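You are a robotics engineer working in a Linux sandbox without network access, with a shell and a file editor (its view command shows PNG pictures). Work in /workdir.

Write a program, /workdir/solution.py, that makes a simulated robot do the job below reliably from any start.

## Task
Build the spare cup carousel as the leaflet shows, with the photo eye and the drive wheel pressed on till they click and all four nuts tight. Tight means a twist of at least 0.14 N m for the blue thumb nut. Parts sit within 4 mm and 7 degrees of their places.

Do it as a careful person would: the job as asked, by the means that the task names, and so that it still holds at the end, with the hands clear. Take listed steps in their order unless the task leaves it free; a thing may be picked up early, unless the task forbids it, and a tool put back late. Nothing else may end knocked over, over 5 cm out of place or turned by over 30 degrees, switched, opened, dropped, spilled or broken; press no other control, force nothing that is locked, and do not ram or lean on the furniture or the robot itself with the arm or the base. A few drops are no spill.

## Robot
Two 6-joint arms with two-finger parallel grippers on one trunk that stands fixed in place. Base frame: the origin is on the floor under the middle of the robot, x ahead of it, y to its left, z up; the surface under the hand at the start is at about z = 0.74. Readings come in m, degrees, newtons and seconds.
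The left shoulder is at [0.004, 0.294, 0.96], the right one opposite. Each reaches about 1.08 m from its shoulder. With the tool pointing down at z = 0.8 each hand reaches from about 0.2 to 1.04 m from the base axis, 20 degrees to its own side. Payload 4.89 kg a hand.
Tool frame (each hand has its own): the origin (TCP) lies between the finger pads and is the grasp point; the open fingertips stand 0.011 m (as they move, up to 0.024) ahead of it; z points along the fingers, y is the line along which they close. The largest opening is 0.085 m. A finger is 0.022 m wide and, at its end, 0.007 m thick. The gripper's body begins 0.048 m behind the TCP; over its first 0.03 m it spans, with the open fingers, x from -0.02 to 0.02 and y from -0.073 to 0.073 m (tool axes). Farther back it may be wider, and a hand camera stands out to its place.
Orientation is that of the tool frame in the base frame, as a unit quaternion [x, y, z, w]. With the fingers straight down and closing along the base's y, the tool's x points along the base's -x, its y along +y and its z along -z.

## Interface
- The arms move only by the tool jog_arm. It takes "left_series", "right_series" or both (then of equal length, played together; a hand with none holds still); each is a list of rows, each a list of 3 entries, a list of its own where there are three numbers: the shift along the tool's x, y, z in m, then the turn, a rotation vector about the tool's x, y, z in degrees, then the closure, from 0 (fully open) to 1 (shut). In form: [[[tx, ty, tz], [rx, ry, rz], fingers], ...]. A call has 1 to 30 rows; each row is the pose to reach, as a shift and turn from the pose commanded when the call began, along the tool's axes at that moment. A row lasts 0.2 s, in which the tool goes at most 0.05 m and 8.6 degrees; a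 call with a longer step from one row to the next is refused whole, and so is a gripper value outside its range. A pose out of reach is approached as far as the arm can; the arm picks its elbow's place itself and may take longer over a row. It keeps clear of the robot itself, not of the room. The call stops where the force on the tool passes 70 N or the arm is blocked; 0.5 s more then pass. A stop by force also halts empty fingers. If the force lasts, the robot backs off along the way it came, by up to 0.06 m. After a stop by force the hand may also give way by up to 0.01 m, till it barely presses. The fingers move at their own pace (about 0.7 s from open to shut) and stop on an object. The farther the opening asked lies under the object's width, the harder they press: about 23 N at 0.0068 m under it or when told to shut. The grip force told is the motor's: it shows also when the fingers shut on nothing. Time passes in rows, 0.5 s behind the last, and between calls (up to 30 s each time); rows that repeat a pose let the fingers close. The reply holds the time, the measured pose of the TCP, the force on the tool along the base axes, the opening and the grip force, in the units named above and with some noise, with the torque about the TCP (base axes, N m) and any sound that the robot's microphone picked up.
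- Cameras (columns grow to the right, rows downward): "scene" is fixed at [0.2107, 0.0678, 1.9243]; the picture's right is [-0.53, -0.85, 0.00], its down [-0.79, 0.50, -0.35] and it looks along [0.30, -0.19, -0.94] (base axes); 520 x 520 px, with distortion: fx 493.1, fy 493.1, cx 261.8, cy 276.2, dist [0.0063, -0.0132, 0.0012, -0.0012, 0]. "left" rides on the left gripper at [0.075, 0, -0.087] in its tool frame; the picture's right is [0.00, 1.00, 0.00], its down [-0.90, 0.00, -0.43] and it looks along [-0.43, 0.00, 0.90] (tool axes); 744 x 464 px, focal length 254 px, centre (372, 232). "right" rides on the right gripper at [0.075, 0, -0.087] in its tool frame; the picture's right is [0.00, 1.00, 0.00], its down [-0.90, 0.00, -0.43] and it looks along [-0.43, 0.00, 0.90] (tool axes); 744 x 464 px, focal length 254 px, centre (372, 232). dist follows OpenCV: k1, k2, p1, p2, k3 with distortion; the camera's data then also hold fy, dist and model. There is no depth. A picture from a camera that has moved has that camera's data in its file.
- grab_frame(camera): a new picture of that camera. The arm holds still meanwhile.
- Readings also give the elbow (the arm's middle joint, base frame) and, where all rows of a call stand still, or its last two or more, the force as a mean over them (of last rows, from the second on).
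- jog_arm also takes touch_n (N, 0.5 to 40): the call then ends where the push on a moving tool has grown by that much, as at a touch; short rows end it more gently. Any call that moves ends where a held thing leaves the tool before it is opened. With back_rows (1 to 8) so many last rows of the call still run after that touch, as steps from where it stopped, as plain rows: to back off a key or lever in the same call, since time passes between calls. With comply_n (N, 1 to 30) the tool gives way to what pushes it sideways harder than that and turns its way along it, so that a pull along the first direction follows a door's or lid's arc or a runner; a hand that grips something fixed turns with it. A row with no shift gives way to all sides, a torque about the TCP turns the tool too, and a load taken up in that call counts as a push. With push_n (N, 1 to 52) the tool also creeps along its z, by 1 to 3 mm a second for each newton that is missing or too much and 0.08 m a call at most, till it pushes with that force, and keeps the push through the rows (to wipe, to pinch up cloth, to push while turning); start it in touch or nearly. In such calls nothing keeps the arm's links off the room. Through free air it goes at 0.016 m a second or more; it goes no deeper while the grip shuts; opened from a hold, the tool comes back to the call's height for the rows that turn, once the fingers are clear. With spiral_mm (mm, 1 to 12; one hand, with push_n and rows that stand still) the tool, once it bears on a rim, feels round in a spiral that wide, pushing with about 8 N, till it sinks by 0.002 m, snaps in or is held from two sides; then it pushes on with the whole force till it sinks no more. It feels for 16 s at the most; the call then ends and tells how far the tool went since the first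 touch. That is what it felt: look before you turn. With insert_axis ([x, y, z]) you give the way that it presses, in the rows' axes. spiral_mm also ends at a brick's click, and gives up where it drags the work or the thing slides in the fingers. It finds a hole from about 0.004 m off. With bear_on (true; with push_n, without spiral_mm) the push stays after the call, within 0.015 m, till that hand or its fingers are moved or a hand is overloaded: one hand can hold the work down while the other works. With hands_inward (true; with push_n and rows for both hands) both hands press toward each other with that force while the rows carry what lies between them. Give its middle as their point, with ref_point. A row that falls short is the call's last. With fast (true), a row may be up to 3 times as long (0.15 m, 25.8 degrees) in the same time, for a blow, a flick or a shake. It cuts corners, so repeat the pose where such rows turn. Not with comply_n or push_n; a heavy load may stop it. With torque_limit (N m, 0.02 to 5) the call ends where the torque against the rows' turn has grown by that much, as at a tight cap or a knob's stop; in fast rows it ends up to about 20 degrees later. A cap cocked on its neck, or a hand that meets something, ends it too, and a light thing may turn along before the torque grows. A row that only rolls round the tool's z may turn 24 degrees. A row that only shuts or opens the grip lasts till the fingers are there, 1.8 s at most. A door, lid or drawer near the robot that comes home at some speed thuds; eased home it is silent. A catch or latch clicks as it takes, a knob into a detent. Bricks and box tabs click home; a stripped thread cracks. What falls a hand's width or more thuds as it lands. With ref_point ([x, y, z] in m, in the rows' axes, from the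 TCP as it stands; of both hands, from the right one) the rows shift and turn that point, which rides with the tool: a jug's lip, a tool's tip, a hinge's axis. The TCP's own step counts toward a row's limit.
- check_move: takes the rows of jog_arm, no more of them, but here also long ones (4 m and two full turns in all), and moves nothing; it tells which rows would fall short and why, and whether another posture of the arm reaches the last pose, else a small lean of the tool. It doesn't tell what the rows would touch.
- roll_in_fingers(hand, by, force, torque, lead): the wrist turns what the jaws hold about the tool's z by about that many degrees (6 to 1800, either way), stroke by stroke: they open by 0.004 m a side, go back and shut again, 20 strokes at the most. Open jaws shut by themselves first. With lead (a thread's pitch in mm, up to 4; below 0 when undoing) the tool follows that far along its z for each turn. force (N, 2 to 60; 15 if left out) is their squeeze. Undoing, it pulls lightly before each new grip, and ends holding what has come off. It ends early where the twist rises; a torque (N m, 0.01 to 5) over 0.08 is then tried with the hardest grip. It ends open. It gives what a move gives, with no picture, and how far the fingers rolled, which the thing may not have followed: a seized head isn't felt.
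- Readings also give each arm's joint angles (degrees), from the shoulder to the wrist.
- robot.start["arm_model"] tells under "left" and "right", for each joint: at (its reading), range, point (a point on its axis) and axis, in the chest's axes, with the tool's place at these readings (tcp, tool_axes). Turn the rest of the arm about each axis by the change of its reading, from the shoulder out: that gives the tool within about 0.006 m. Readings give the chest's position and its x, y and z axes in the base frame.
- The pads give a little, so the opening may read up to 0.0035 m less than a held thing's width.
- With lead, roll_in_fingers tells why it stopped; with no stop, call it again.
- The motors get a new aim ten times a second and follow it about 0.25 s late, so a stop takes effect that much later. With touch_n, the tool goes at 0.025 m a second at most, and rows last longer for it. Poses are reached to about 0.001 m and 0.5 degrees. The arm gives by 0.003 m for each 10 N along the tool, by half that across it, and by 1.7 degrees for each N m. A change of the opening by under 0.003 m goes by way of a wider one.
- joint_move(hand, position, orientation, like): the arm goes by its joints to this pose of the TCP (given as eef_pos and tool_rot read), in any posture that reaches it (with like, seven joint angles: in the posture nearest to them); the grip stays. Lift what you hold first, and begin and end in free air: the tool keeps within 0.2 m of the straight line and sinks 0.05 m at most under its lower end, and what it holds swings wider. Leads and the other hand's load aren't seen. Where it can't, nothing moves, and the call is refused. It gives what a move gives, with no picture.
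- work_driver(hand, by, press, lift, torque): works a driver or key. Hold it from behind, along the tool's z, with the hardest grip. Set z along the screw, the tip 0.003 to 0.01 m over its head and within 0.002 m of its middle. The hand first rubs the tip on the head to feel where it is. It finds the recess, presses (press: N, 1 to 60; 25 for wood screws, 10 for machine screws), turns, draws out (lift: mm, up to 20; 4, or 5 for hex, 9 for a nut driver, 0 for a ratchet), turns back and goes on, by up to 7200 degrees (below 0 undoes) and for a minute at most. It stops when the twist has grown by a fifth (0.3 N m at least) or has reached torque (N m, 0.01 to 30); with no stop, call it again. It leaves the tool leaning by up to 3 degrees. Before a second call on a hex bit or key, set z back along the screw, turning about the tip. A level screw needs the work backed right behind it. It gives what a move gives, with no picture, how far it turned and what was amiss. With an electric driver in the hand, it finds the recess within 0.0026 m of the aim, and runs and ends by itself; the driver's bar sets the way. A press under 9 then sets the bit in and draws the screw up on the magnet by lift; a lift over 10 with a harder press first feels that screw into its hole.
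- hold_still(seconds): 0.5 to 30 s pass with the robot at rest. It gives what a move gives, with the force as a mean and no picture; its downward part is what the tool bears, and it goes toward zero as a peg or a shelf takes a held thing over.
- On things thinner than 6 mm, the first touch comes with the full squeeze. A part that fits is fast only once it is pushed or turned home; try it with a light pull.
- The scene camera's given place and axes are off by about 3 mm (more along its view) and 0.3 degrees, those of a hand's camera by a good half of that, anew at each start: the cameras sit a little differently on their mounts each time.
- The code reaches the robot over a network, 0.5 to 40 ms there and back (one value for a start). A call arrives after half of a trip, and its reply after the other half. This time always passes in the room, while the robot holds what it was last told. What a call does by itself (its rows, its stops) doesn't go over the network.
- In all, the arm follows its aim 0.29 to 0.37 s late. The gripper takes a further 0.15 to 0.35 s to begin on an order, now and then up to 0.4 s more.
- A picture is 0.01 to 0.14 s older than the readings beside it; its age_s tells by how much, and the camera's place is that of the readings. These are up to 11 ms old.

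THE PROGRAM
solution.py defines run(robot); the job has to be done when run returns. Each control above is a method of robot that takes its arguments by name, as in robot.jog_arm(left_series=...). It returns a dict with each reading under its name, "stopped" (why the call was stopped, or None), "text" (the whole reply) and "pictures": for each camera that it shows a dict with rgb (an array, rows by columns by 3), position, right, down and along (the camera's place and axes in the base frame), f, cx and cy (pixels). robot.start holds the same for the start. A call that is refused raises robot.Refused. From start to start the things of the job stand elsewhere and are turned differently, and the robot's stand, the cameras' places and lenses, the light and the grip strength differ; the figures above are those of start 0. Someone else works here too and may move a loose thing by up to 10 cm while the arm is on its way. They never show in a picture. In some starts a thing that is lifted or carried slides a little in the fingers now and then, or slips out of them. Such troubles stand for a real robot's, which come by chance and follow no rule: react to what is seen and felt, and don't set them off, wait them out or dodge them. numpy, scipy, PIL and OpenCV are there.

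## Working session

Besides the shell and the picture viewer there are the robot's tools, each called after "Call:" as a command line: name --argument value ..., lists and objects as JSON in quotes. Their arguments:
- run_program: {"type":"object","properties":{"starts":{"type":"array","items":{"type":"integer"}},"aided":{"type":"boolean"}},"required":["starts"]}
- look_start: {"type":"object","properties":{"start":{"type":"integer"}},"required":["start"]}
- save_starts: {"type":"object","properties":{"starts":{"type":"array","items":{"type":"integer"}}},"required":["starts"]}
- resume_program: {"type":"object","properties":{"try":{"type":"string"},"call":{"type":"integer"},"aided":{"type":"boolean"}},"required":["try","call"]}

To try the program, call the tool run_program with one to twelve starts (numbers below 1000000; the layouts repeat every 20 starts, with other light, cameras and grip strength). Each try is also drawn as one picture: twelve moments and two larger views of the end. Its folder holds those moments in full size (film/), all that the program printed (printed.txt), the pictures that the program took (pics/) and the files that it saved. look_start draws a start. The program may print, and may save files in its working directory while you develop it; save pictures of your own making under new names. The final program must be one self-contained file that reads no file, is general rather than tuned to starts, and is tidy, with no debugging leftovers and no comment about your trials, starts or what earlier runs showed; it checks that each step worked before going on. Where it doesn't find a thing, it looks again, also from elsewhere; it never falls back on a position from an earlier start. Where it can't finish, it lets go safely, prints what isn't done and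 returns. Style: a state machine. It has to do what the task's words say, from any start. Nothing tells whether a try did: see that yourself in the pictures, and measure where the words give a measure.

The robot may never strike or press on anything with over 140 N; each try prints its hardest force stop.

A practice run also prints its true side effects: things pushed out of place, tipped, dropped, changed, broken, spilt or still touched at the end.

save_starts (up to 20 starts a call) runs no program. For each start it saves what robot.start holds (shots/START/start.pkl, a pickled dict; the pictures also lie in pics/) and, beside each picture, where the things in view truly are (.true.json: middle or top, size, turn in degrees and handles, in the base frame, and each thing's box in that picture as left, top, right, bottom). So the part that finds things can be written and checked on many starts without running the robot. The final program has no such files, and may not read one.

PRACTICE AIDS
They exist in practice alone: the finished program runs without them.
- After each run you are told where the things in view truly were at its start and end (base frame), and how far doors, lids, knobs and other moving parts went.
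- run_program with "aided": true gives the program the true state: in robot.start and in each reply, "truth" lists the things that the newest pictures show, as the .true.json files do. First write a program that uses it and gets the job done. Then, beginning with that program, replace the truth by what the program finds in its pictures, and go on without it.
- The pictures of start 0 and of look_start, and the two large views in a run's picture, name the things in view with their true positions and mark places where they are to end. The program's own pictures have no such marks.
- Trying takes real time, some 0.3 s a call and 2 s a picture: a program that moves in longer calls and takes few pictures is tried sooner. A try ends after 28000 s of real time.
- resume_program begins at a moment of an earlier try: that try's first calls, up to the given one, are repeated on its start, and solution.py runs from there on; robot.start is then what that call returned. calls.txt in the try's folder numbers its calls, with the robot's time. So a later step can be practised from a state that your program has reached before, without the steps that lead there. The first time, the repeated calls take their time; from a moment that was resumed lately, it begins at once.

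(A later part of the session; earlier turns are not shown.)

View /workdir/view/a.png

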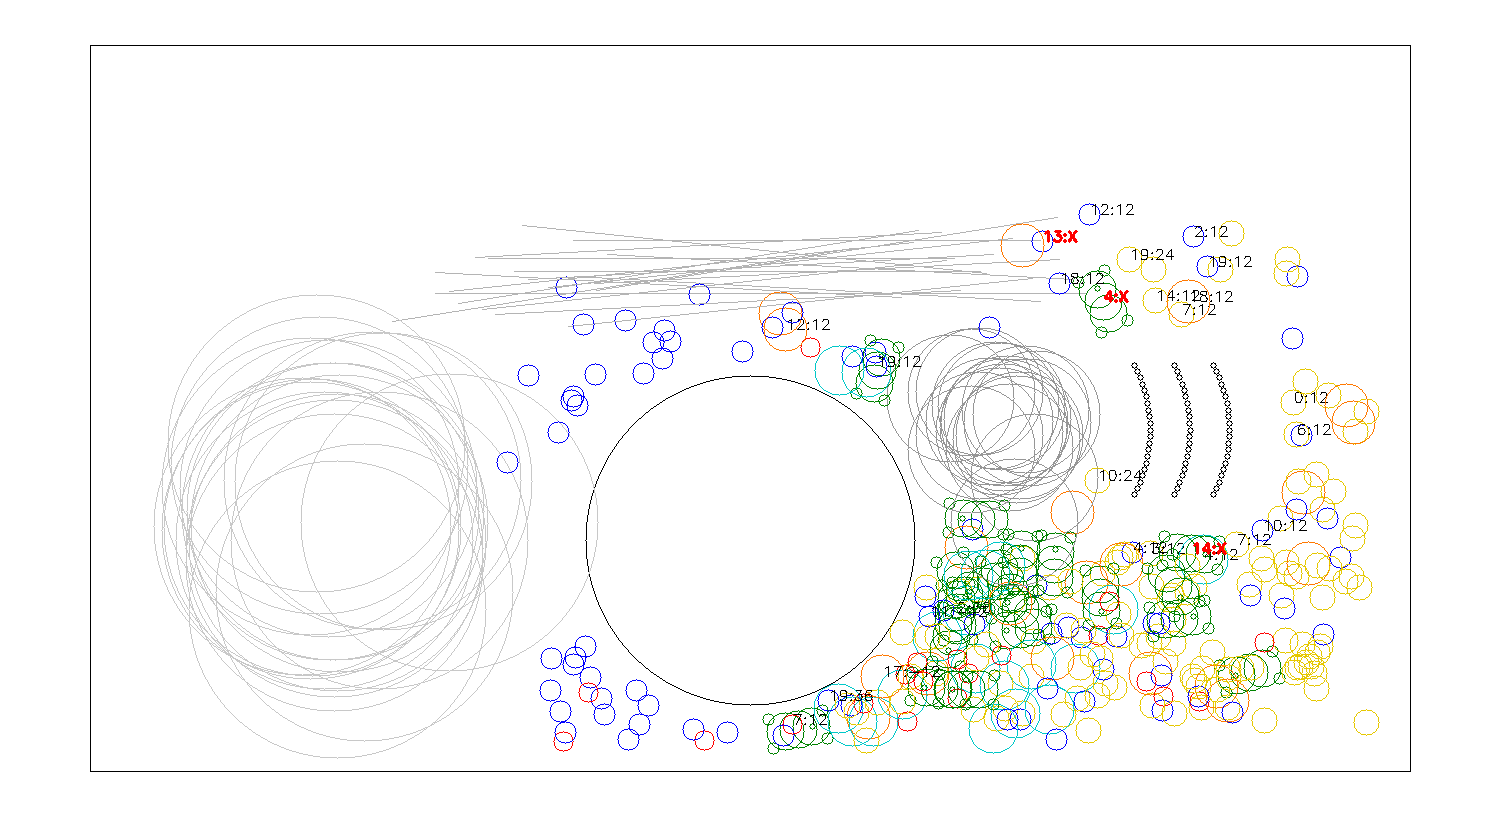

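```bash
cd /workdir && wc -l src/*.py && cat tools/build.sh tools/dbuild.sh tools/hooks.py && cat src/a_head.py
```

```text
  165 src/a_head.py
  245 src/b_view.py
   50 src/c_base.py
  257 src/d_parts.py
  282 src/e_find.py
  149 src/f_bench.py
  266 src/g_arm.py
   54 src/h_plan.py
  474 src/j_job.py
    5 src/z_run.py
 1947 total
#!/bin/bash
# build.sh [extra.py]
cd /workdir; cat src/[a-y]_*.py > solution.py; if [ -n "$1" ]; then cat "$@" >> solution.py; else cat src/z_run.py >> solution.py; fi
python3 -m py_compile solution.py && wc -l solution.py
#!/bin/bash
# dbuild.sh main.py [state.bin]   -> dev build with hooks
cd /workdir; cat src/[a-y]_*.py > solution.py
if [ -n "$2" ]; then python3 - "$2" >> solution.py <<'P'
import sys,base64,re
print("\nSTATE=%r\nCALL0=%d\nSTATE_TAG=%r"%(base64.b64encode(open(sys.argv[1],'rb').read()).decode(),int(re.search(r'state_(\d+)',sys.argv[1]).group(1)),re.search(r'state_\d+_(\w+)',sys.argv[1]).group(1)))
P
fi
cat tools/hooks.py "$1" >> solution.py; python3 -m py_compile solution.py && wc -l solution.py


# ================================================================ DEV HOOKS
import pickle, io, base64, time as _time
_LOG = open('log.txt', 'w')
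_N = [CALL0 if 'CALL0' in globals() else 0]
def log(*a):
    print(*[np.round(x, 4) if isinstance(x, np.ndarray) else (round(x, 4) if isinstance(x, float) else x) for x in a], file=_LOG); _LOG.flush()
def mm(x): return np.round(np.asarray(x, float) * 1000, 1)
_call = Link.call
def _logged(self, control, **k):
    try:
        r = _call(self, control, **k)
    except Failure as f:
        log('REFUSED', control, str(f)[:300]); raise
    _N[0] += 1
    h = k.get('hand') or k.get('camera') or ('left' if 'left_series' in k else 'right')
    o = {a: b for a, b in k.items() if not a.endswith('series') and a not in ('hand', 'camera')}
    if control != 'grab_frame':
        rows = k.get(h + '_series', [])
        R = self.reply
        extra = [l for l in r['text'].split('\n') if not l.startswith(('left_', 'right_', 'time_s', 'chest')) and 'joints allow a turn' not in l]
        log(f"  #{_N[0]} {R['time_s']:.0f}s {control[:4]} {h[0]} n{len(rows)} {o or ''} p{mm(R[h+'_eef_pos'])} F{np.round(R[h+'_ft_force'],1)} T{np.round(R[h+'_ft_torque'],2)} w{R[h+'_grip_width']*1000:.1f} g{R[h+'_gripper_force']:.0f}", ' | '.join(extra).replace('the force on the tool changed by as much as was asked; the commanded pose now lies on the row\'s line, as far along as the tool got','TOUCH')[:500])
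    self.last_n = _N[0]
    return r
Link.call = _logged
def save_view(v, name, arm):
    ok, b = cv2.imencode('.png', v.raw)
    held = arm.load and (arm.load.kind.name, arm.load.pose.p, arm.load.pose.R)
    pickle.dump(dict(png=b, given=(v.given.p, v.given.R), f=v.given_f, centre=v.centre, tool=(v.tool.p, v.tool.R), opening=v.opening,
                     mount=arm.mount, held=held, base=arm.base and (arm.base.p, arm.base.R), **({'gains': arm.gains} if arm.gains is not None else {})), open(name + '.pkl', 'wb'))
_pic = Arm.take_picture
def _pic2(self):
    v = _pic(self); save_view(v, f'v{_N[0]:03d}', self); log(f'  #{_N[0]} PIC {self.name}'); return v
Arm.take_picture = _pic2
class _P(pickle.Pickler):
    def persistent_id(self, o):
        if isinstance(o, Link): return 'LINK'
        if isinstance(o, (Kind, type)) or type(o).__name__ == 'Place':
            for n, v in globals().items():
                if v is o: return n
            if type(o).__name__ == 'Place': return ('PLACE', [p is o for p in PLACES].index(True))
        return None
def dump_state(job, tag):
    f = io.BytesIO(); _P(f).dump({**job.__dict__, 'views': []}); open(f'state_{_N[0]:03d}_{tag}.bin', 'wb').write(f.getvalue())
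def load_state(robot, blob):
    link = Link(robot)
    class U(pickle.Unpickler):
        def persistent_load(self, n):
            return link if n == 'LINK' else PLACES[n[1]] if isinstance(n, tuple) else globals()[n]
    job = Job.__new__(Job); job.__dict__.update(U(io.BytesIO(base64.b64decode(blob))).load())
    return job

import traceback
def rv(R): return Rotation.from_matrix(R).as_rotvec(degrees=True).round(1)
_fh = fit_held
def fit_held(view, load):
    pose, share = _fh(view, load); extra = []
    if load.kind.colour:
        def ih(x): return Pose(x[:3], Rotation.from_rotvec(x[3:], degrees=True).as_matrix()) @ load.pose
        f = fit_outline([view], load.kind.outline, lambda x: view.tool @ ih(x), np.zeros(6), [0.004, 0.002, 0.004, 0.5, 3.0, 1.0 if load.kind.period else 0.02], reaches=(6, 3, 1.5), least=5)
        extra = ['free', mm(ih(f.values).p - load.pose.p), f.values[3:].round(1), round(f.share, 2)]
    log('held', mm(pose.p - load.pose.p), rv(pose.R @ load.pose.R.T), round(share, 2), *extra); return pose, share
fit_held.__name__ = 'fit_held'
_fd = fit_deck
def fit_deck(view, guess, sweep, nuts=0):
    t = _fd(view, guess, sweep, nuts); log('deck', *((mm(t.pose.p - guess.p), 'yaw', round(t.pose.yaw, 1), round(t.share, 2)) if t else ('NONE',))); return t
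_fm = fit_mount
def fit_mount(views, base):
    r = _fm(views, base); log('cal', mm(r[0]), mm(r[1].p), round(r[1].yaw, 2), round(r[2], 2)); return r
_ff = fit_flat
import sys as _sys
def fit_flat(views, outline, guess, *a, **k):
    r = _ff(views, outline, guess, *a, **k)
    if _sys._getframe(1).f_code.co_name in ('check', 'locate'): log('seen', mm(r[0].p - guess.p), round(wrap(r[0].yaw - guess.yaw), 1), round(r[1], 2))
    return r
_lower = Job.lower
def _lower2(self):
    _lower(self); log('touch', mm(self.arm.held.pose.p - self.target().p), rv(self.arm.held.pose.R @ self.target().R.T))
Job.lower = _lower2
def drive(job, state, stop=lambda job, state: False):
    """Job.run with logging."""
    for name in [n for n, f in vars(Job).items() if callable(f) and not n.startswith('_') and f.__code__.co_argcount == 1 and n not in ('target', 'above_seat', 'calibrate', 'lower')]:
        def wrapped(self, _f=getattr(Job, name), _n=name):
            if _n in ('choose', 'recover', 'finish') or (_n == 'aim' and not self.tries and self.goal.on_deck): dump_state(self, _n)
            log('--', _n, self.todo[0].kind.name if self.todo else '', len(PLACES) - len(self.todo), *(['wall', round(_time.time()) % 100000] if _n in ('locate', 'choose', 'finish') else []))
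            if stop(self, _n): return None
            if _n in ('release', 'try_again') and self.arm.load: log('above', mm(self.above_seat()))
            try: r = _f(self)
            except Failure as f: log('FAIL', str(f)[:200]); raise
            if _n == 'choose' and r and r.__name__ == 'approach':
                m = self.move; log('plan', m.arm.name, 'tilt', round(tool_tilt(m.source @ m.grip)), 'cost', round(m.cost, 2), 'from', mm(m.source.p), 'lean', round(m.source.lean), 'FINAL' if self.goal is self.place else 'STOPOVER ' + str(mm(m.target.p)))
            if _n == 'survey':
                for t in self.bench.loose: log('    ', t.kind.name, mm(t.pose.p), round(t.pose.yaw), mm(t.blur), round(t.share, 2))
            if _n in ('survey', 'search'): log('missing', [k.name for k in self.bench.missing()], [(t.kind.name, mm(t.pose.p), t.lean) for t in self.bench.loose if t.lean])
            return r
        wrapped.__name__ = name; setattr(Job, name, wrapped)
    try: job.run(getattr(job, state))
    except Exception: log(traceback.format_exc()); print('CRASH', traceback.format_exc()[-300:])
def begin(robot):
    return (load_state(robot, STATE), STATE_TAG) if 'STATE' in globals() else (Job(robot), 'locate')
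"""Builds the spare cup carousel in the order of its leaflet.

Lengths are in metres and angles in degrees.  Places are in the robot's base frame.
"""
from collections import namedtuple
from contextlib import suppress
from dataclasses import dataclass, field
from functools import lru_cache, partial
from itertools import cycle

import cv2
import numpy as np
from scipy.ndimage import gaussian_filter1d, grey_closing, map_coordinates, maximum_filter1d
from scipy.optimize import least_squares
from scipy.spatial.transform import Rotation

HANDS = ("right", "left")
UP = np.array([0.0, 0.0, 1.0])

# Heights above the floor.
BENCH_Z = 0.740
PLATE_Z = 0.750
FRAME_Z = 0.760
SEAT_Z = 0.752
SOCKET_Z = 0.766
SHOULDER_Z = 0.7775
SPINDLE_Z = 0.794
PIN_Z = 0.8025
DECK_FOOT_Z = 0.778
RACK_Z = 0.745
RACK_WALL_Z = 0.762

# The base plate; offsets are in its own axes, from the spindle.
PLATE_R = 0.150
SOCKET_CIRCLE = 0.115
SOCKET_R = 0.0164
FRAME_AT = np.array([0.0, -0.0658])
FRAME_HALF = (0.0217, 0.0337)
BENCH_SPAN = ((-0.21, 0.45), (-0.60, 0.60))

# The parts; heights are from a part's foot.
MOTOR_HALF = (0.030, 0.018)
MOTOR_H = 0.020
SHAFT_AT = -0.013
SHAFT_H = 0.034
WHEEL_FOOT_H = 0.024
DECK_R = 0.136
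DECK_H = 0.017
BOSS_R = 0.0218
BOSS_H = 0.029
BORE_R = 0.011
STUD_CIRCLE = 0.046
STUD_H = 0.0365
STUD_R = 0.003
RAIL_R = (0.1213, 0.1328)
RAIL_H = 0.0355
POST_H = 0.0365
POST_HALF_T = 0.0015
RING_R = (0.0223, 0.059)
RING_H = 0.012
NUT_COLLAR = (0.0075, 0.004)
PANE_R = 0.126
PANE_HALF_T = 0.002
PANE_HALF_ARC = 28.4
PANE_H = 0.160
LEAFLET_HALF_W = 0.212
LEAFLET_LENGTH = 0.302
LEAFLET_LEAN = 30.0


class Failure(Exception):
    """A step did not work."""


# ---------------------------------------------------------------- geometry

def turn(axis, angle):
    """The matrix of a turn about "y" or "z"."""
    c, s = np.cos(np.radians(angle)), np.sin(np.radians(angle))
    return np.array([[c, 0, s], [0, 1, 0], [-s, 0, c]] if axis == "y" else [[c, -s, 0], [s, c, 0], [0, 0, 1]])


def heading(angle):
    """Level unit vector(s) at the given angle(s) from x."""
    a = np.radians(angle)
    return np.stack([np.cos(a), np.sin(a), np.zeros_like(a)], -1)


def bearing_of(vector):
    return float(np.degrees(np.arctan2(vector[1], vector[0])))


def wrap(angle, period=360.0):
    return (angle + period / 2) % period - period / 2


def at_height(point, z):
    return np.array([point[0], point[1], z])


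def apart(a, b):
    """Distance of two points as seen from above."""
    return float(np.hypot(a[0] - b[0], a[1] - b[1]))


def unit(vector):
    return vector / np.maximum(np.linalg.norm(vector, axis=-1, keepdims=True), 1e-12)


@dataclass
class Pose:
    """A place and an orientation; a part's pose has its origin in the middle of its foot."""
    p: np.ndarray
    R: np.ndarray = field(default_factory=lambda: np.eye(3))

    @staticmethod
    def flat(point, yaw=0.0):
        return Pose(np.array(point, float), turn("z", yaw))

    def __matmul__(self, other):
        if isinstance(other, Pose):
            return Pose(self.p + self.R @ other.p, self.R @ other.R)
        return self.p + np.asarray(other, float) @ self.R.T

    def inverse(self):
        return Pose(-self.R.T @ self.p, self.R.T)

    def shifted(self, shift):
        return Pose(self.p + shift, self.R)

    def raised(self, height):
        return self.shifted(UP * height)

    @property
    def yaw(self):
        return bearing_of(self.R[:, 0])

    @property
    def lean(self):
        return float(np.degrees(np.arccos(np.clip(self.R[2, 2], -1, 1))))


def angle_between(a, b):
    return float(np.degrees(Rotation.from_matrix(a.R.T @ b.R).magnitude()))


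def tool_pose(point, yaw=0.0, tilt=0.0):
    """The tool pointing down, its fingers leaning by tilt towards the heading yaw."""
    return Pose(np.array(point, float), turn("z", yaw) @ turn("y", 180.0 - tilt))


def tool_yaw(pose):
    return wrap(bearing_of(pose.R[:, 1]) - 90.0)


def tool_tilt(pose):
    ahead = pose.R[:, 2] @ heading(tool_yaw(pose))
    return float(np.degrees(np.arctan2(ahead, -pose.R[2, 2])))


def tip_reach(opening):
    """How far the fingertips stand ahead of the TCP."""
    return float(np.interp(opening, [0, 0.021, 0.0426, 0.0595, 0.085],
                           [0.0238, 0.0242, 0.0224, 0.0191, 0.011]))
```

```bash
cd /workdir && cat src/j_job.py src/z_run.py
```

```text
# ---------------------------------------------------------------- the job

@dataclass(eq=False)
class Place:
    """Where a part goes, in the frame of the base or of the deck.

    entry is how far above that it first meets its mate, and push the force that takes it home.
    The fingers can follow it down to short above its seat.
    """
    kind: Kind
    pose: Pose
    entry: float = 0.0
    push: float = 0.0
    on_deck: bool = False
    short: float = 0.0


MOTOR_SEAT = Pose.flat([*FRAME_AT, SEAT_Z], -90.0)
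PLACES = (
    [Place(ROLLER, Pose.flat(socket + UP * SEAT_Z), SOCKET_Z - SEAT_Z, 10) for socket in SOCKETS]
    + [Place(BEARING, Pose.flat(UP * SHOULDER_Z), PIN_Z - SHOULDER_Z, 12),
       Place(EYE, Pose.flat(UP * SPINDLE_Z), PIN_Z - SPINDLE_Z, 12),
       Place(MOTOR, MOTOR_SEAT, FRAME_Z - SEAT_Z, 12),
       Place(WHEEL, Pose.flat(MOTOR_SEAT @ [SHAFT_AT, 0, WHEEL_FOOT_H]), SHAFT_H - WHEEL_FOOT_H, 12),
       Place(DECK, Pose.flat(UP * DECK_FOOT_Z), SPINDLE_Z + EYE.height - DECK_FOOT_Z, 12),
       Place(RING, Pose.flat(UP * DECK_H), STUD_H - DECK_H, 6, True, BOSS_H - DECK_H - RING.gap)]
    + [Place(NUT, Pose.flat(stud + UP * (DECK_H + RING_H)), STUD_H - DECK_H - RING_H, 4, True) for stud in STUDS]
    + [Place(PANE, Pose.flat(PANE_R * heading(angle) + UP * DECK_H, angle), RAIL_H - DECK_H, 6, True)
       for angle in (60.0, 0.0, -60.0)])

THREAD_PITCH = 1.0          # mm
THREAD_TURNS = 6.0
NUT_TORQUE = 0.22           # N m; tight is 0.14

# Where a part is lowered, one try after the other, as offsets from its measured seat.
PECKS = np.vstack([np.zeros((2, 3)), 0.001 * heading(np.arange(4) * 90.0), 0.002 * heading(45 + np.arange(4) * 90.0)])

# Where the hands look for the base from, and then over the bench, as offsets from the spindle.
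STEPS_BACK = ((0.45, 0.20, 1.15), (0.65, 0.25, 1.15), (0.55, 0.45, 1.10))
SURVEY = {"right": ((0.0, -0.40), (0.17, -0.42)), "left": ((0.0, 0.33),)}
SEARCH = box_corners((-0.10, 0.08, 0.26), (-0.50, -0.32, -0.14, 0.14, 0.32, 0.50), (0.0,))

# What one place may take before the job is given up.
MOST_MISHAPS = 8
MOST_STEPS = 300


class Job:
    """The state machine.  Each state is a method that does one thing and gives the next state."""

    def __init__(self, robot):
        self.link = Link(robot)
        self.arms = [Arm(self.link, name) for name in HANDS]
        self.views = [arm.view_of(robot.start) for arm in self.arms]
        self.bench = None
        self.todo = list(PLACES)
        self.thing = None
        self.move = None
        self.goal = None
        self.lookouts = []
        self.tries = 0
        self.mishaps = 0
        self.steps = 0

    def run(self, state):
        while state:
            self.steps += 1
            try:
                state = state() if self.steps < MOST_STEPS else self.give_up()
            except Failure as failure:
                print(f"Mishap: {failure}")
                self.mishaps += 1
                state = self.recover if self.mishaps <= MOST_MISHAPS and self.bench else self.give_up

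    # ------------------------------------------------------------ helpers

    @property
    def place(self):
        return self.todo[0]

    def seat(self, place):
        """The pose in which a part ends at the place, as the working arm measures it."""
        return (self.bench.deck.pose if place.on_deck else self.arm.base) @ place.pose

    def target(self):
        """The seat of the part in the hand, turned as it was planned."""
        return min(self.goal.kind.turns(self.seat(self.goal)), key=lambda pose: angle_between(pose, self.move.target))

    def tool_over_seat(self, height):
        return (self.target() @ self.arm.load.pose.inverse()).raised(height)

    def above_seat(self):
        return self.arm.held.pose.p[2] - self.target().p[2]

    def use(self, arm):
        """Gives the bench to one arm; the other one gets out of its way."""
        for other in self.arms:
            if other is not arm and np.linalg.norm(other.tool.p - other.park.p) > 0.02:
                other.travel(other.park, self.bench)
        self.arm = arm

    def look(self, large=()):
        """Takes a picture with the working hand; gives it and the loose parts seen in it."""
        arm, view = self.arm, self.arm.take_picture()
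        view.balance(bench_gains(view, self.bench.base, arm.gains))
        arm.gains = view.gains
        return view, self.bench.note(view, arm.held, large)

    def look_down_at(self, point, large, yaw=0.0):
        arm = self.arm
        arm.set_opening(FULL_OPENING)
        arm.travel(arm.vantage(tool_pose(point, bearing_of(point - arm.linkage.root) + yaw, -10.0), self.bench), self.bench)
        return self.look(large)

    def track_deck(self, view):
        """Measures the fitted deck in a picture, leaving out what the panes and the held part cover."""
        covers = [thing for thing in self.bench.fitted if thing.kind is PANE] + [self.arm.held]
        free = view.free
        view.free = free & ~view.hull_mask(*(view.project(thing.corners(0.001)) for thing in covers if thing))
        sighting = fit_deck(view, self.bench.deck.pose, 15.0, self.bench.count_fitted(NUT))
        view.free = free
        if sighting:
            self.bench.turn_deck(sighting.pose)
        return sighting is not None

    def search_round(self, point):
        """Lines up the spots to look from, beginning over the point."""
        spots = sorted(self.bench.base @ SEARCH, key=lambda spot: apart(spot, point))
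        self.lookouts = [at_height(spot, 0.93) for spot in [point] + spots]

    def plan(self, thing, goal):
        arms = sorted(self.arms, key=lambda arm: arm is not self.arm)
        if thing.lean and goal.entry:
            return None
        target = self.seat(goal).raised(1.3 * goal.short)
        return plan_move(self.bench, arms, thing, target, TILTS[:1] if goal.on_deck and goal.kind is NUT else TILTS)

    def stopovers(self, thing):
        """Places to set a thing down at, each with the place that it is to go on to."""
        kind, local = thing.kind, self.arm.base.inverse()
        if kind is PANE:
            return [(stop, self.place) for stop in self.todo[:0:-1]]
        pairs, spots = [], self.bench.free_spots(thing)
        for lean in {0: (0.0,), 90: (0.0, 90.0), 180: (90.0,)}[thing.lean]:
            for spot in spots[:10] + spots[10:100:6]:
                onward = Place(kind, local @ Pose(spot)) if lean else self.place
                pairs += [(Place(kind, local @ kind.resting(spot, yaw, lean)), onward)
                          for yaw in np.arange(0.0, 360.0 if lean else kind.period or 1.0, 90.0)]
        return pairs

    # ------------------------------------------------------------ getting to know the bench

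    def locate(self):
        """Finds the base and the leaflet."""
        base, score = spot_base(self.views)
        if score < 0.7:
            return self.step_back
        base, _ = fit_flat(self.views, base_outline, base, True, least=15)
        for arm, view in zip(cycle(self.arms), self.views):
            arm.gains = bench_gains(view, base, bench_gains(view, base, None))
            view.balance(arm.gains)
        leaflet, score = spot_leaflet(self.views, base)
        if score < 0.3:
            return self.step_back
        self.bench = Bench(base, leaflet)
        for view in self.views:
            self.bench.note(view)
        return self.survey

    def step_back(self):
        """Takes pictures from elsewhere, high over the bench."""
        taken = len(self.views) // len(self.arms) - 1
        if taken == len(STEPS_BACK):
            raise Failure("the base or the leaflet is not to be seen")
        for arm in self.arms:
            arm.move(tool_pose(np.array(STEPS_BACK[taken]) * [1, np.sign(arm.park.p[1]), 1]))
            self.views.append(arm.take_picture())
        return self.locate

    def survey(self):
        """Each hand looks over its side of the bench, and then at the base to true its camera."""
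        bench = self.bench
        for arm in self.arms[::-1]:
            self.use(arm)
            for offset in SURVEY[arm.name]:
                self.look_down_at(bench.base @ [*offset, 1.0], LARGE_KINDS)
            self.calibrate()
        bench.base = self.arm.base
        self.search_round(bench.base @ [0.22, -0.45, 0.0])
        return self.choose

    def calibrate(self):
        arm, base, views = self.arm, self.bench.base, []
        outward = Pose.flat(base.p, bearing_of(base.p - arm.linkage.root))
        for yaw, offset in ((-100.0, (-0.03, 0.045, 0.90)), (0.0, (0.02, 0.0, 0.95)), (100.0, (-0.03, -0.045, 0.90))):
            arm.travel(arm.within_reach(outward @ tool_pose(offset, yaw)), self.bench)
            views.append(arm.take_picture())
        mount, measured, share = fit_mount(views, base)
        if share < 0.7:
            raise Failure(f"the {arm.name} camera doesn't show the base clearly")
        arm.mount, arm.base = mount, measured
        for view in views:
            view.balance(bench_gains(view, base, arm.gains))
            self.bench.note(view)

    def search(self):
        """Looks over the bench from the next spot."""
        spot = self.lookouts.pop(0)
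        self.use(min(self.arms, key=lambda arm: apart(arm.linkage.root, spot) - 0.2 * (arm is self.arm)))
        large = [kind for kind in self.bench.missing() if kind in LARGE_KINDS]
        self.look_down_at(spot + UP * 0.07 * (PANE in large), large, (0.0, 90.0, -90.0)[self.mishaps // 2 % 3])
        return self.choose

    # ------------------------------------------------------------ fetching a part

    def choose(self):
        """Picks the next part and the way to take it."""
        bench = self.bench
        if bench.deck and abs(wrap(bench.deck.pose.yaw - bench.base.yaw)) > 3.0:
            return self.turn_deck
        if not self.todo:
            return self.finish
        if bench.missing() and self.lookouts:
            return self.search
        bench.note_rack()
        things, seat = bench.all_of(self.place.kind), self.seat(self.place)
        if not things:
            raise Failure(f"no {self.place.kind.name} is to be seen")
        self.lookouts = []
        options = [(move, thing) for thing in things for move in [self.plan(thing, self.place)] if move]
        if options and not any(thing.lean for thing in things):
            self.move, self.thing = min(options, key=lambda one: one[0].cost + 8 * apart(one[1].pose.p, seat.p))
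            self.goal = self.place
            return self.approach
        for self.thing in sorted(things, key=lambda thing: (-thing.lean, apart(thing.pose.p, seat.p))):
            for self.goal, onward in self.stopovers(self.thing):
                self.move = self.plan(self.thing, self.goal)
                if self.move and self.plan(Thing(self.goal.kind, self.seat(self.goal)), onward):
                    return self.approach
        raise Failure(f"no hand can get at the {self.place.kind.name}")

    def approach(self):
        """Goes over the part and looks at it; plans anew if it isn't where it was thought to be."""
        thing, kind, arm = self.thing, self.thing.kind, self.move.arm
        self.use(arm)
        arm.set_opening(open_width(kind))
        hover = (self.move.source @ self.move.grip).raised(kind.hover)
        if tool_tilt(hover) > 30:
            hover = arm.vantage(tool_pose(thing.middle + UP * 0.07, tool_yaw(hover)), self.bench)
        arm.travel(hover, self.bench)
        expected, thing.blur = thing.middle, 1.0
        view, seen = self.look()
        if not kind.colour:
            sighting = refit(view, thing)
            if sighting:
                thing.pose, thing.blur, thing.share = sighting.pose, sighting.blur, sighting.share
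            seen = [thing] if sighting else self.bench.note(view, large=(kind,))
        if thing not in seen:
            self.bench.loose = [other for other in self.bench.loose if other is not thing]
            self.search_round(expected)
            return self.choose
        planned, self.move = self.move, self.plan(thing, self.goal)
        if not self.move:
            return self.choose
        turned = angle_between(planned.source @ planned.grip, self.move.source @ self.move.grip)
        return self.grasp if self.move.arm is arm and apart(thing.middle, expected) < 0.012 and turned < 35 else self.approach

    def grasp(self):
        arm, thing, kind = self.arm, self.thing, self.thing.kind
        goal = self.move.source @ self.move.grip
        over = goal.raised(kind.height - kind.gap + 0.005 if thing.lean == 0 else kind.hover)
        if angle_between(arm.tool, goal) > 10:
            arm.travel(goal.raised(kind.hover), self.bench)
        arm.move(over, 0.01)
        arm.settle(over, 0.002)
        if arm.move(goal, 0.005, touch_n=5) and arm.tool.p[2] > goal.p[2] + 0.002:
            raise Failure(f"the fingers met something at the {kind.name}")
        arm.settle(goal, 0.0015)
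        pose = arm.tool.inverse() @ self.move.source
        pose.p[1] = self.move.grip.inverse().p[1]
        arm.set_opening(0.0)
        if not arm.grips(kind):
            raise Failure(f"the fingers didn't close on the {kind.name}")
        self.bench.loose.remove(thing)
        arm.load, self.tries = Thing(kind, pose), 0
        return self.carry

    # ------------------------------------------------------------ putting it in

    def carry(self):
        self.arm.travel(self.tool_over_seat(self.goal.entry + (0.024 if self.goal.kind is NUT else 0.008)), self.bench)
        return self.aim if self.goal.entry else self.set_down

    def set_down(self):
        self.arm.move(self.tool_over_seat(-0.004), 0.003, touch_n=3)
        return self.release

    def aim(self):
        """Measures the held part, and the deck if it goes there, in one picture."""
        arm, kind = self.arm, self.goal.kind
        view, _ = self.look()
        pose, share = fit_held(view, arm.load)
        if share > 0.35:
            arm.load.pose = pose
        if self.goal.on_deck and not self.track_deck(view) and self.tries:
            raise Failure("the deck doesn't show")
        return self.catch if kind is NUT else self.insert

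    def lower(self):
        """Lowers the part toward its seat till it touches."""
        arm, goal = self.arm, self.goal
        shift = PECKS[self.tries] if goal.on_deck else np.zeros(3)
        arm.settle(self.tool_over_seat(goal.entry + 0.003).shifted(shift), 0.0008)
        self.link.clicked = False
        arm.move(self.tool_over_seat(goal.short - 0.003).shifted(shift), 0.001 if goal.kind is NUT else 0.003, touch_n=4)

    def try_again(self):
        """Lifts the part off the rim that it stopped on."""
        goal = self.goal
        self.tries += 1
        if self.tries >= (len(PECKS) if goal.on_deck else 3):
            raise Failure(f"the {goal.kind.name} doesn't go in")
        self.arm.move(self.tool_over_seat(goal.entry + (0.024 if goal.kind is NUT else 0.008)), 0.005)
        return self.aim

    def insert(self):
        arm, goal = self.arm, self.goal
        self.lower()
        if self.above_seat() > goal.short + 0.002:
            arm.push_down(goal.push, None if goal.on_deck else 3 + 2 * self.tries)
        if self.above_seat() > (goal.short + goal.entry) / 2:
            return self.try_again
        if goal.kind in (EYE, WHEEL) and not self.link.clicked:
            arm.push_down(goal.push)
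        return self.release

    def catch(self):
        """Starts the nut on its thread, and pulls lightly to feel whether it has caught."""
        arm = self.arm
        self.lower()
        nut, swing = arm.held.pose, min(120.0, arm.linkage.solve(arm.tool)[1] + ROLL_LIMIT - 5)
        arm.play([Pose(nut.p, turn("z", -angle) @ nut.R) @ arm.load.pose.inverse()
                  for angle in np.linspace(0, swing, 18)], push_n=self.goal.push)
        arm.move(arm.tool.raised(0.0035), 0.0005, touch_n=self.goal.push + 3)
        caught = arm.force[2] < -2.0
        if not caught:
            arm.move(self.tool_over_seat(self.goal.entry + 0.024), 0.01)
            return self.try_again
        arm.move(Pose(arm.tool.p + UP * 0.0003 * arm.force[2], arm.tool.R))
        return self.screw

    def screw(self):
        """Runs the nut down and tightens it."""
        arm, rolled = self.arm, 0.0
        arm.load = None
        while rolled < 360 * (THREAD_TURNS + 2):
            reply = self.link.call("roll_in_fingers", hand=arm.name, by=720, force=15, torque=NUT_TORQUE, lead=THREAD_PITCH)
            rolled += reply["fingers rolled"]
            if reply["stopped"]:
                break
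        arm.closure = 1 - arm.opening / FULL_OPENING
        if "twist" not in (reply["stopped"] or "") or rolled < 360 * (THREAD_TURNS - 2):
            raise Failure("the nut didn't come tight on its stud")
        return self.release

    def release(self):
        arm, kind = self.arm, self.goal.kind
        arm.load, self.tries = None, 0
        self.thing = Thing(kind, self.target(), 1.0)
        (self.bench.fitted if self.goal is self.place else self.bench.loose).append(self.thing)
        arm.set_opening(open_width(kind))
        arm.move(arm.tool.raised(kind.hover), 0.01)
        return self.check if self.goal is self.place else self.choose

    def check(self):
        """Looks whether the part sits in its place."""
        thing, kind = self.thing, self.thing.kind
        view, _ = self.look()
        if self.bench.deck:
            self.track_deck(view)
        expected = self.arm.base @ self.place.pose if kind is DECK else thing.pose
        pose, share = fit_flat([view], kind.outline, thing.pose, kind.period > 0, least=5)
        sits = share > 0.35 and apart(pose.p, expected.p) < 0.003 and (kind is DECK or angle_between(pose, expected) < 5)
        if kind is NUT or (sits and (self.link.clicked or self.tries or kind not in (EYE, WHEEL))):
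            self.todo.pop(0)
            self.mishaps = self.steps = 0
            return self.choose
        if self.tries < 2:
            return self.press
        self.bench.fitted.remove(thing)
        self.bench.upset.add(kind)
        raise Failure(f"the {kind.name} doesn't sit in its place")

    def press(self):
        """Presses on the part with the shut fingertips."""
        arm, kind, start = self.arm, self.thing.kind, self.arm.tool
        self.tries += 1
        top = {MOTOR: (0.005, 0, MOTOR_H), DECK: (-0.07, 0, DECK_H), RING: (*RING.hold_at, RING_H)}
        point = self.thing.pose @ top.get(kind, (0, 0, kind.height))
        tool = tool_pose(point + UP * tip_reach(0.0), tool_yaw(start) + (0.0 if kind.period else 30.0))
        arm.travel(tool.raised(self.place.entry + 0.005), self.bench)
        arm.set_opening(0.0)
        if arm.move(tool.raised(-0.003), 0.003, touch_n=4):
            arm.push_down(25 if kind in (EYE, WHEEL) else 8)
        arm.move(tool.raised(self.place.entry + 0.005), 0.01)
        arm.set_opening(open_width(kind))
        arm.travel(start, self.bench)
        return self.check

    def turn_deck(self):
        """Drags the deck back to its proper turn with the shut fingertips."""
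        arm, deck = self.arm, self.bench.deck.pose

        def touch(yaw):
            return Pose.flat(deck.p, yaw) @ tool_pose([-0.09, 0.0, DECK_H + tip_reach(0.0)])

        arm.set_opening(0.0)
        arm.travel(touch(deck.yaw).raised(0.01), self.bench)
        arm.move(touch(deck.yaw).raised(-0.004), 0.002, touch_n=4)
        arm.push_down(6)
        sunk = arm.tool.p[2] - touch(0.0).p[2]
        yaws = np.linspace(deck.yaw, arm.base.yaw, int(abs(deck.yaw - arm.base.yaw)) + 5)
        arm.play([touch(yaw).raised(sunk) for yaw in yaws], push_n=6)
        arm.move(arm.tool.raised(0.06), 0.01)
        arm.set_opening(FULL_OPENING)
        self.bench.turn_deck(Pose.flat(deck.p, arm.base.yaw))
        if not self.track_deck(self.look()[0]):
            raise Failure("the deck doesn't show")
        return self.choose

    # ------------------------------------------------------------ mishaps and the end

    def recover(self):
        """Puts back a part that is still held; else frees the hand and looks round."""
        arm = self.arm
        if not all(one.base for one in self.arms):
            return self.survey
        if arm.load and arm.grips(arm.load.kind):
            return self.put_back
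        kind, arm.load = self.place.kind if self.todo else PANE, None
        self.bench.upset.add(kind)
        if arm.opening > 0.002:
            arm.set_opening(max(arm.opening, open_width(kind)))
        arm.move(arm.tool.raised(0.04), 0.01)
        if self.thing in self.bench.loose:
            self.bench.loose.remove(self.thing)
        self.search_round(arm.tool.p)
        return self.choose

    def put_back(self):
        """Takes the held part back to where it came from, to be gripped anew."""
        self.goal = Place(self.goal.kind, self.arm.base.inverse() @ self.move.source)
        self.move = self.move._replace(target=self.move.source)
        return self.carry

    def finish(self):
        for arm in self.arms:
            arm.travel(arm.park, self.bench)
        print("The carousel is built.")

    def give_up(self):
        """Sets down what is held, takes the hand away and tells what is left to do."""
        arm = self.arm
        with suppress(Failure):
            if arm.load:
                arm.move(arm.tool.raised(BENCH_Z - arm.held.pose.p[2]), 0.004, touch_n=3)
        arm.load = None
        with suppress(Failure):
            arm.set_opening(min(arm.opening + 0.015, FULL_OPENING))
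            arm.move(arm.within_reach(arm.tool.raised(0.08)), 0.01)
        print("Not done:", ", ".join(place.kind.name for place in self.todo) or "the deck's last turn")


def run(robot):
    job = Job(robot)
    job.run(job.locate)
```

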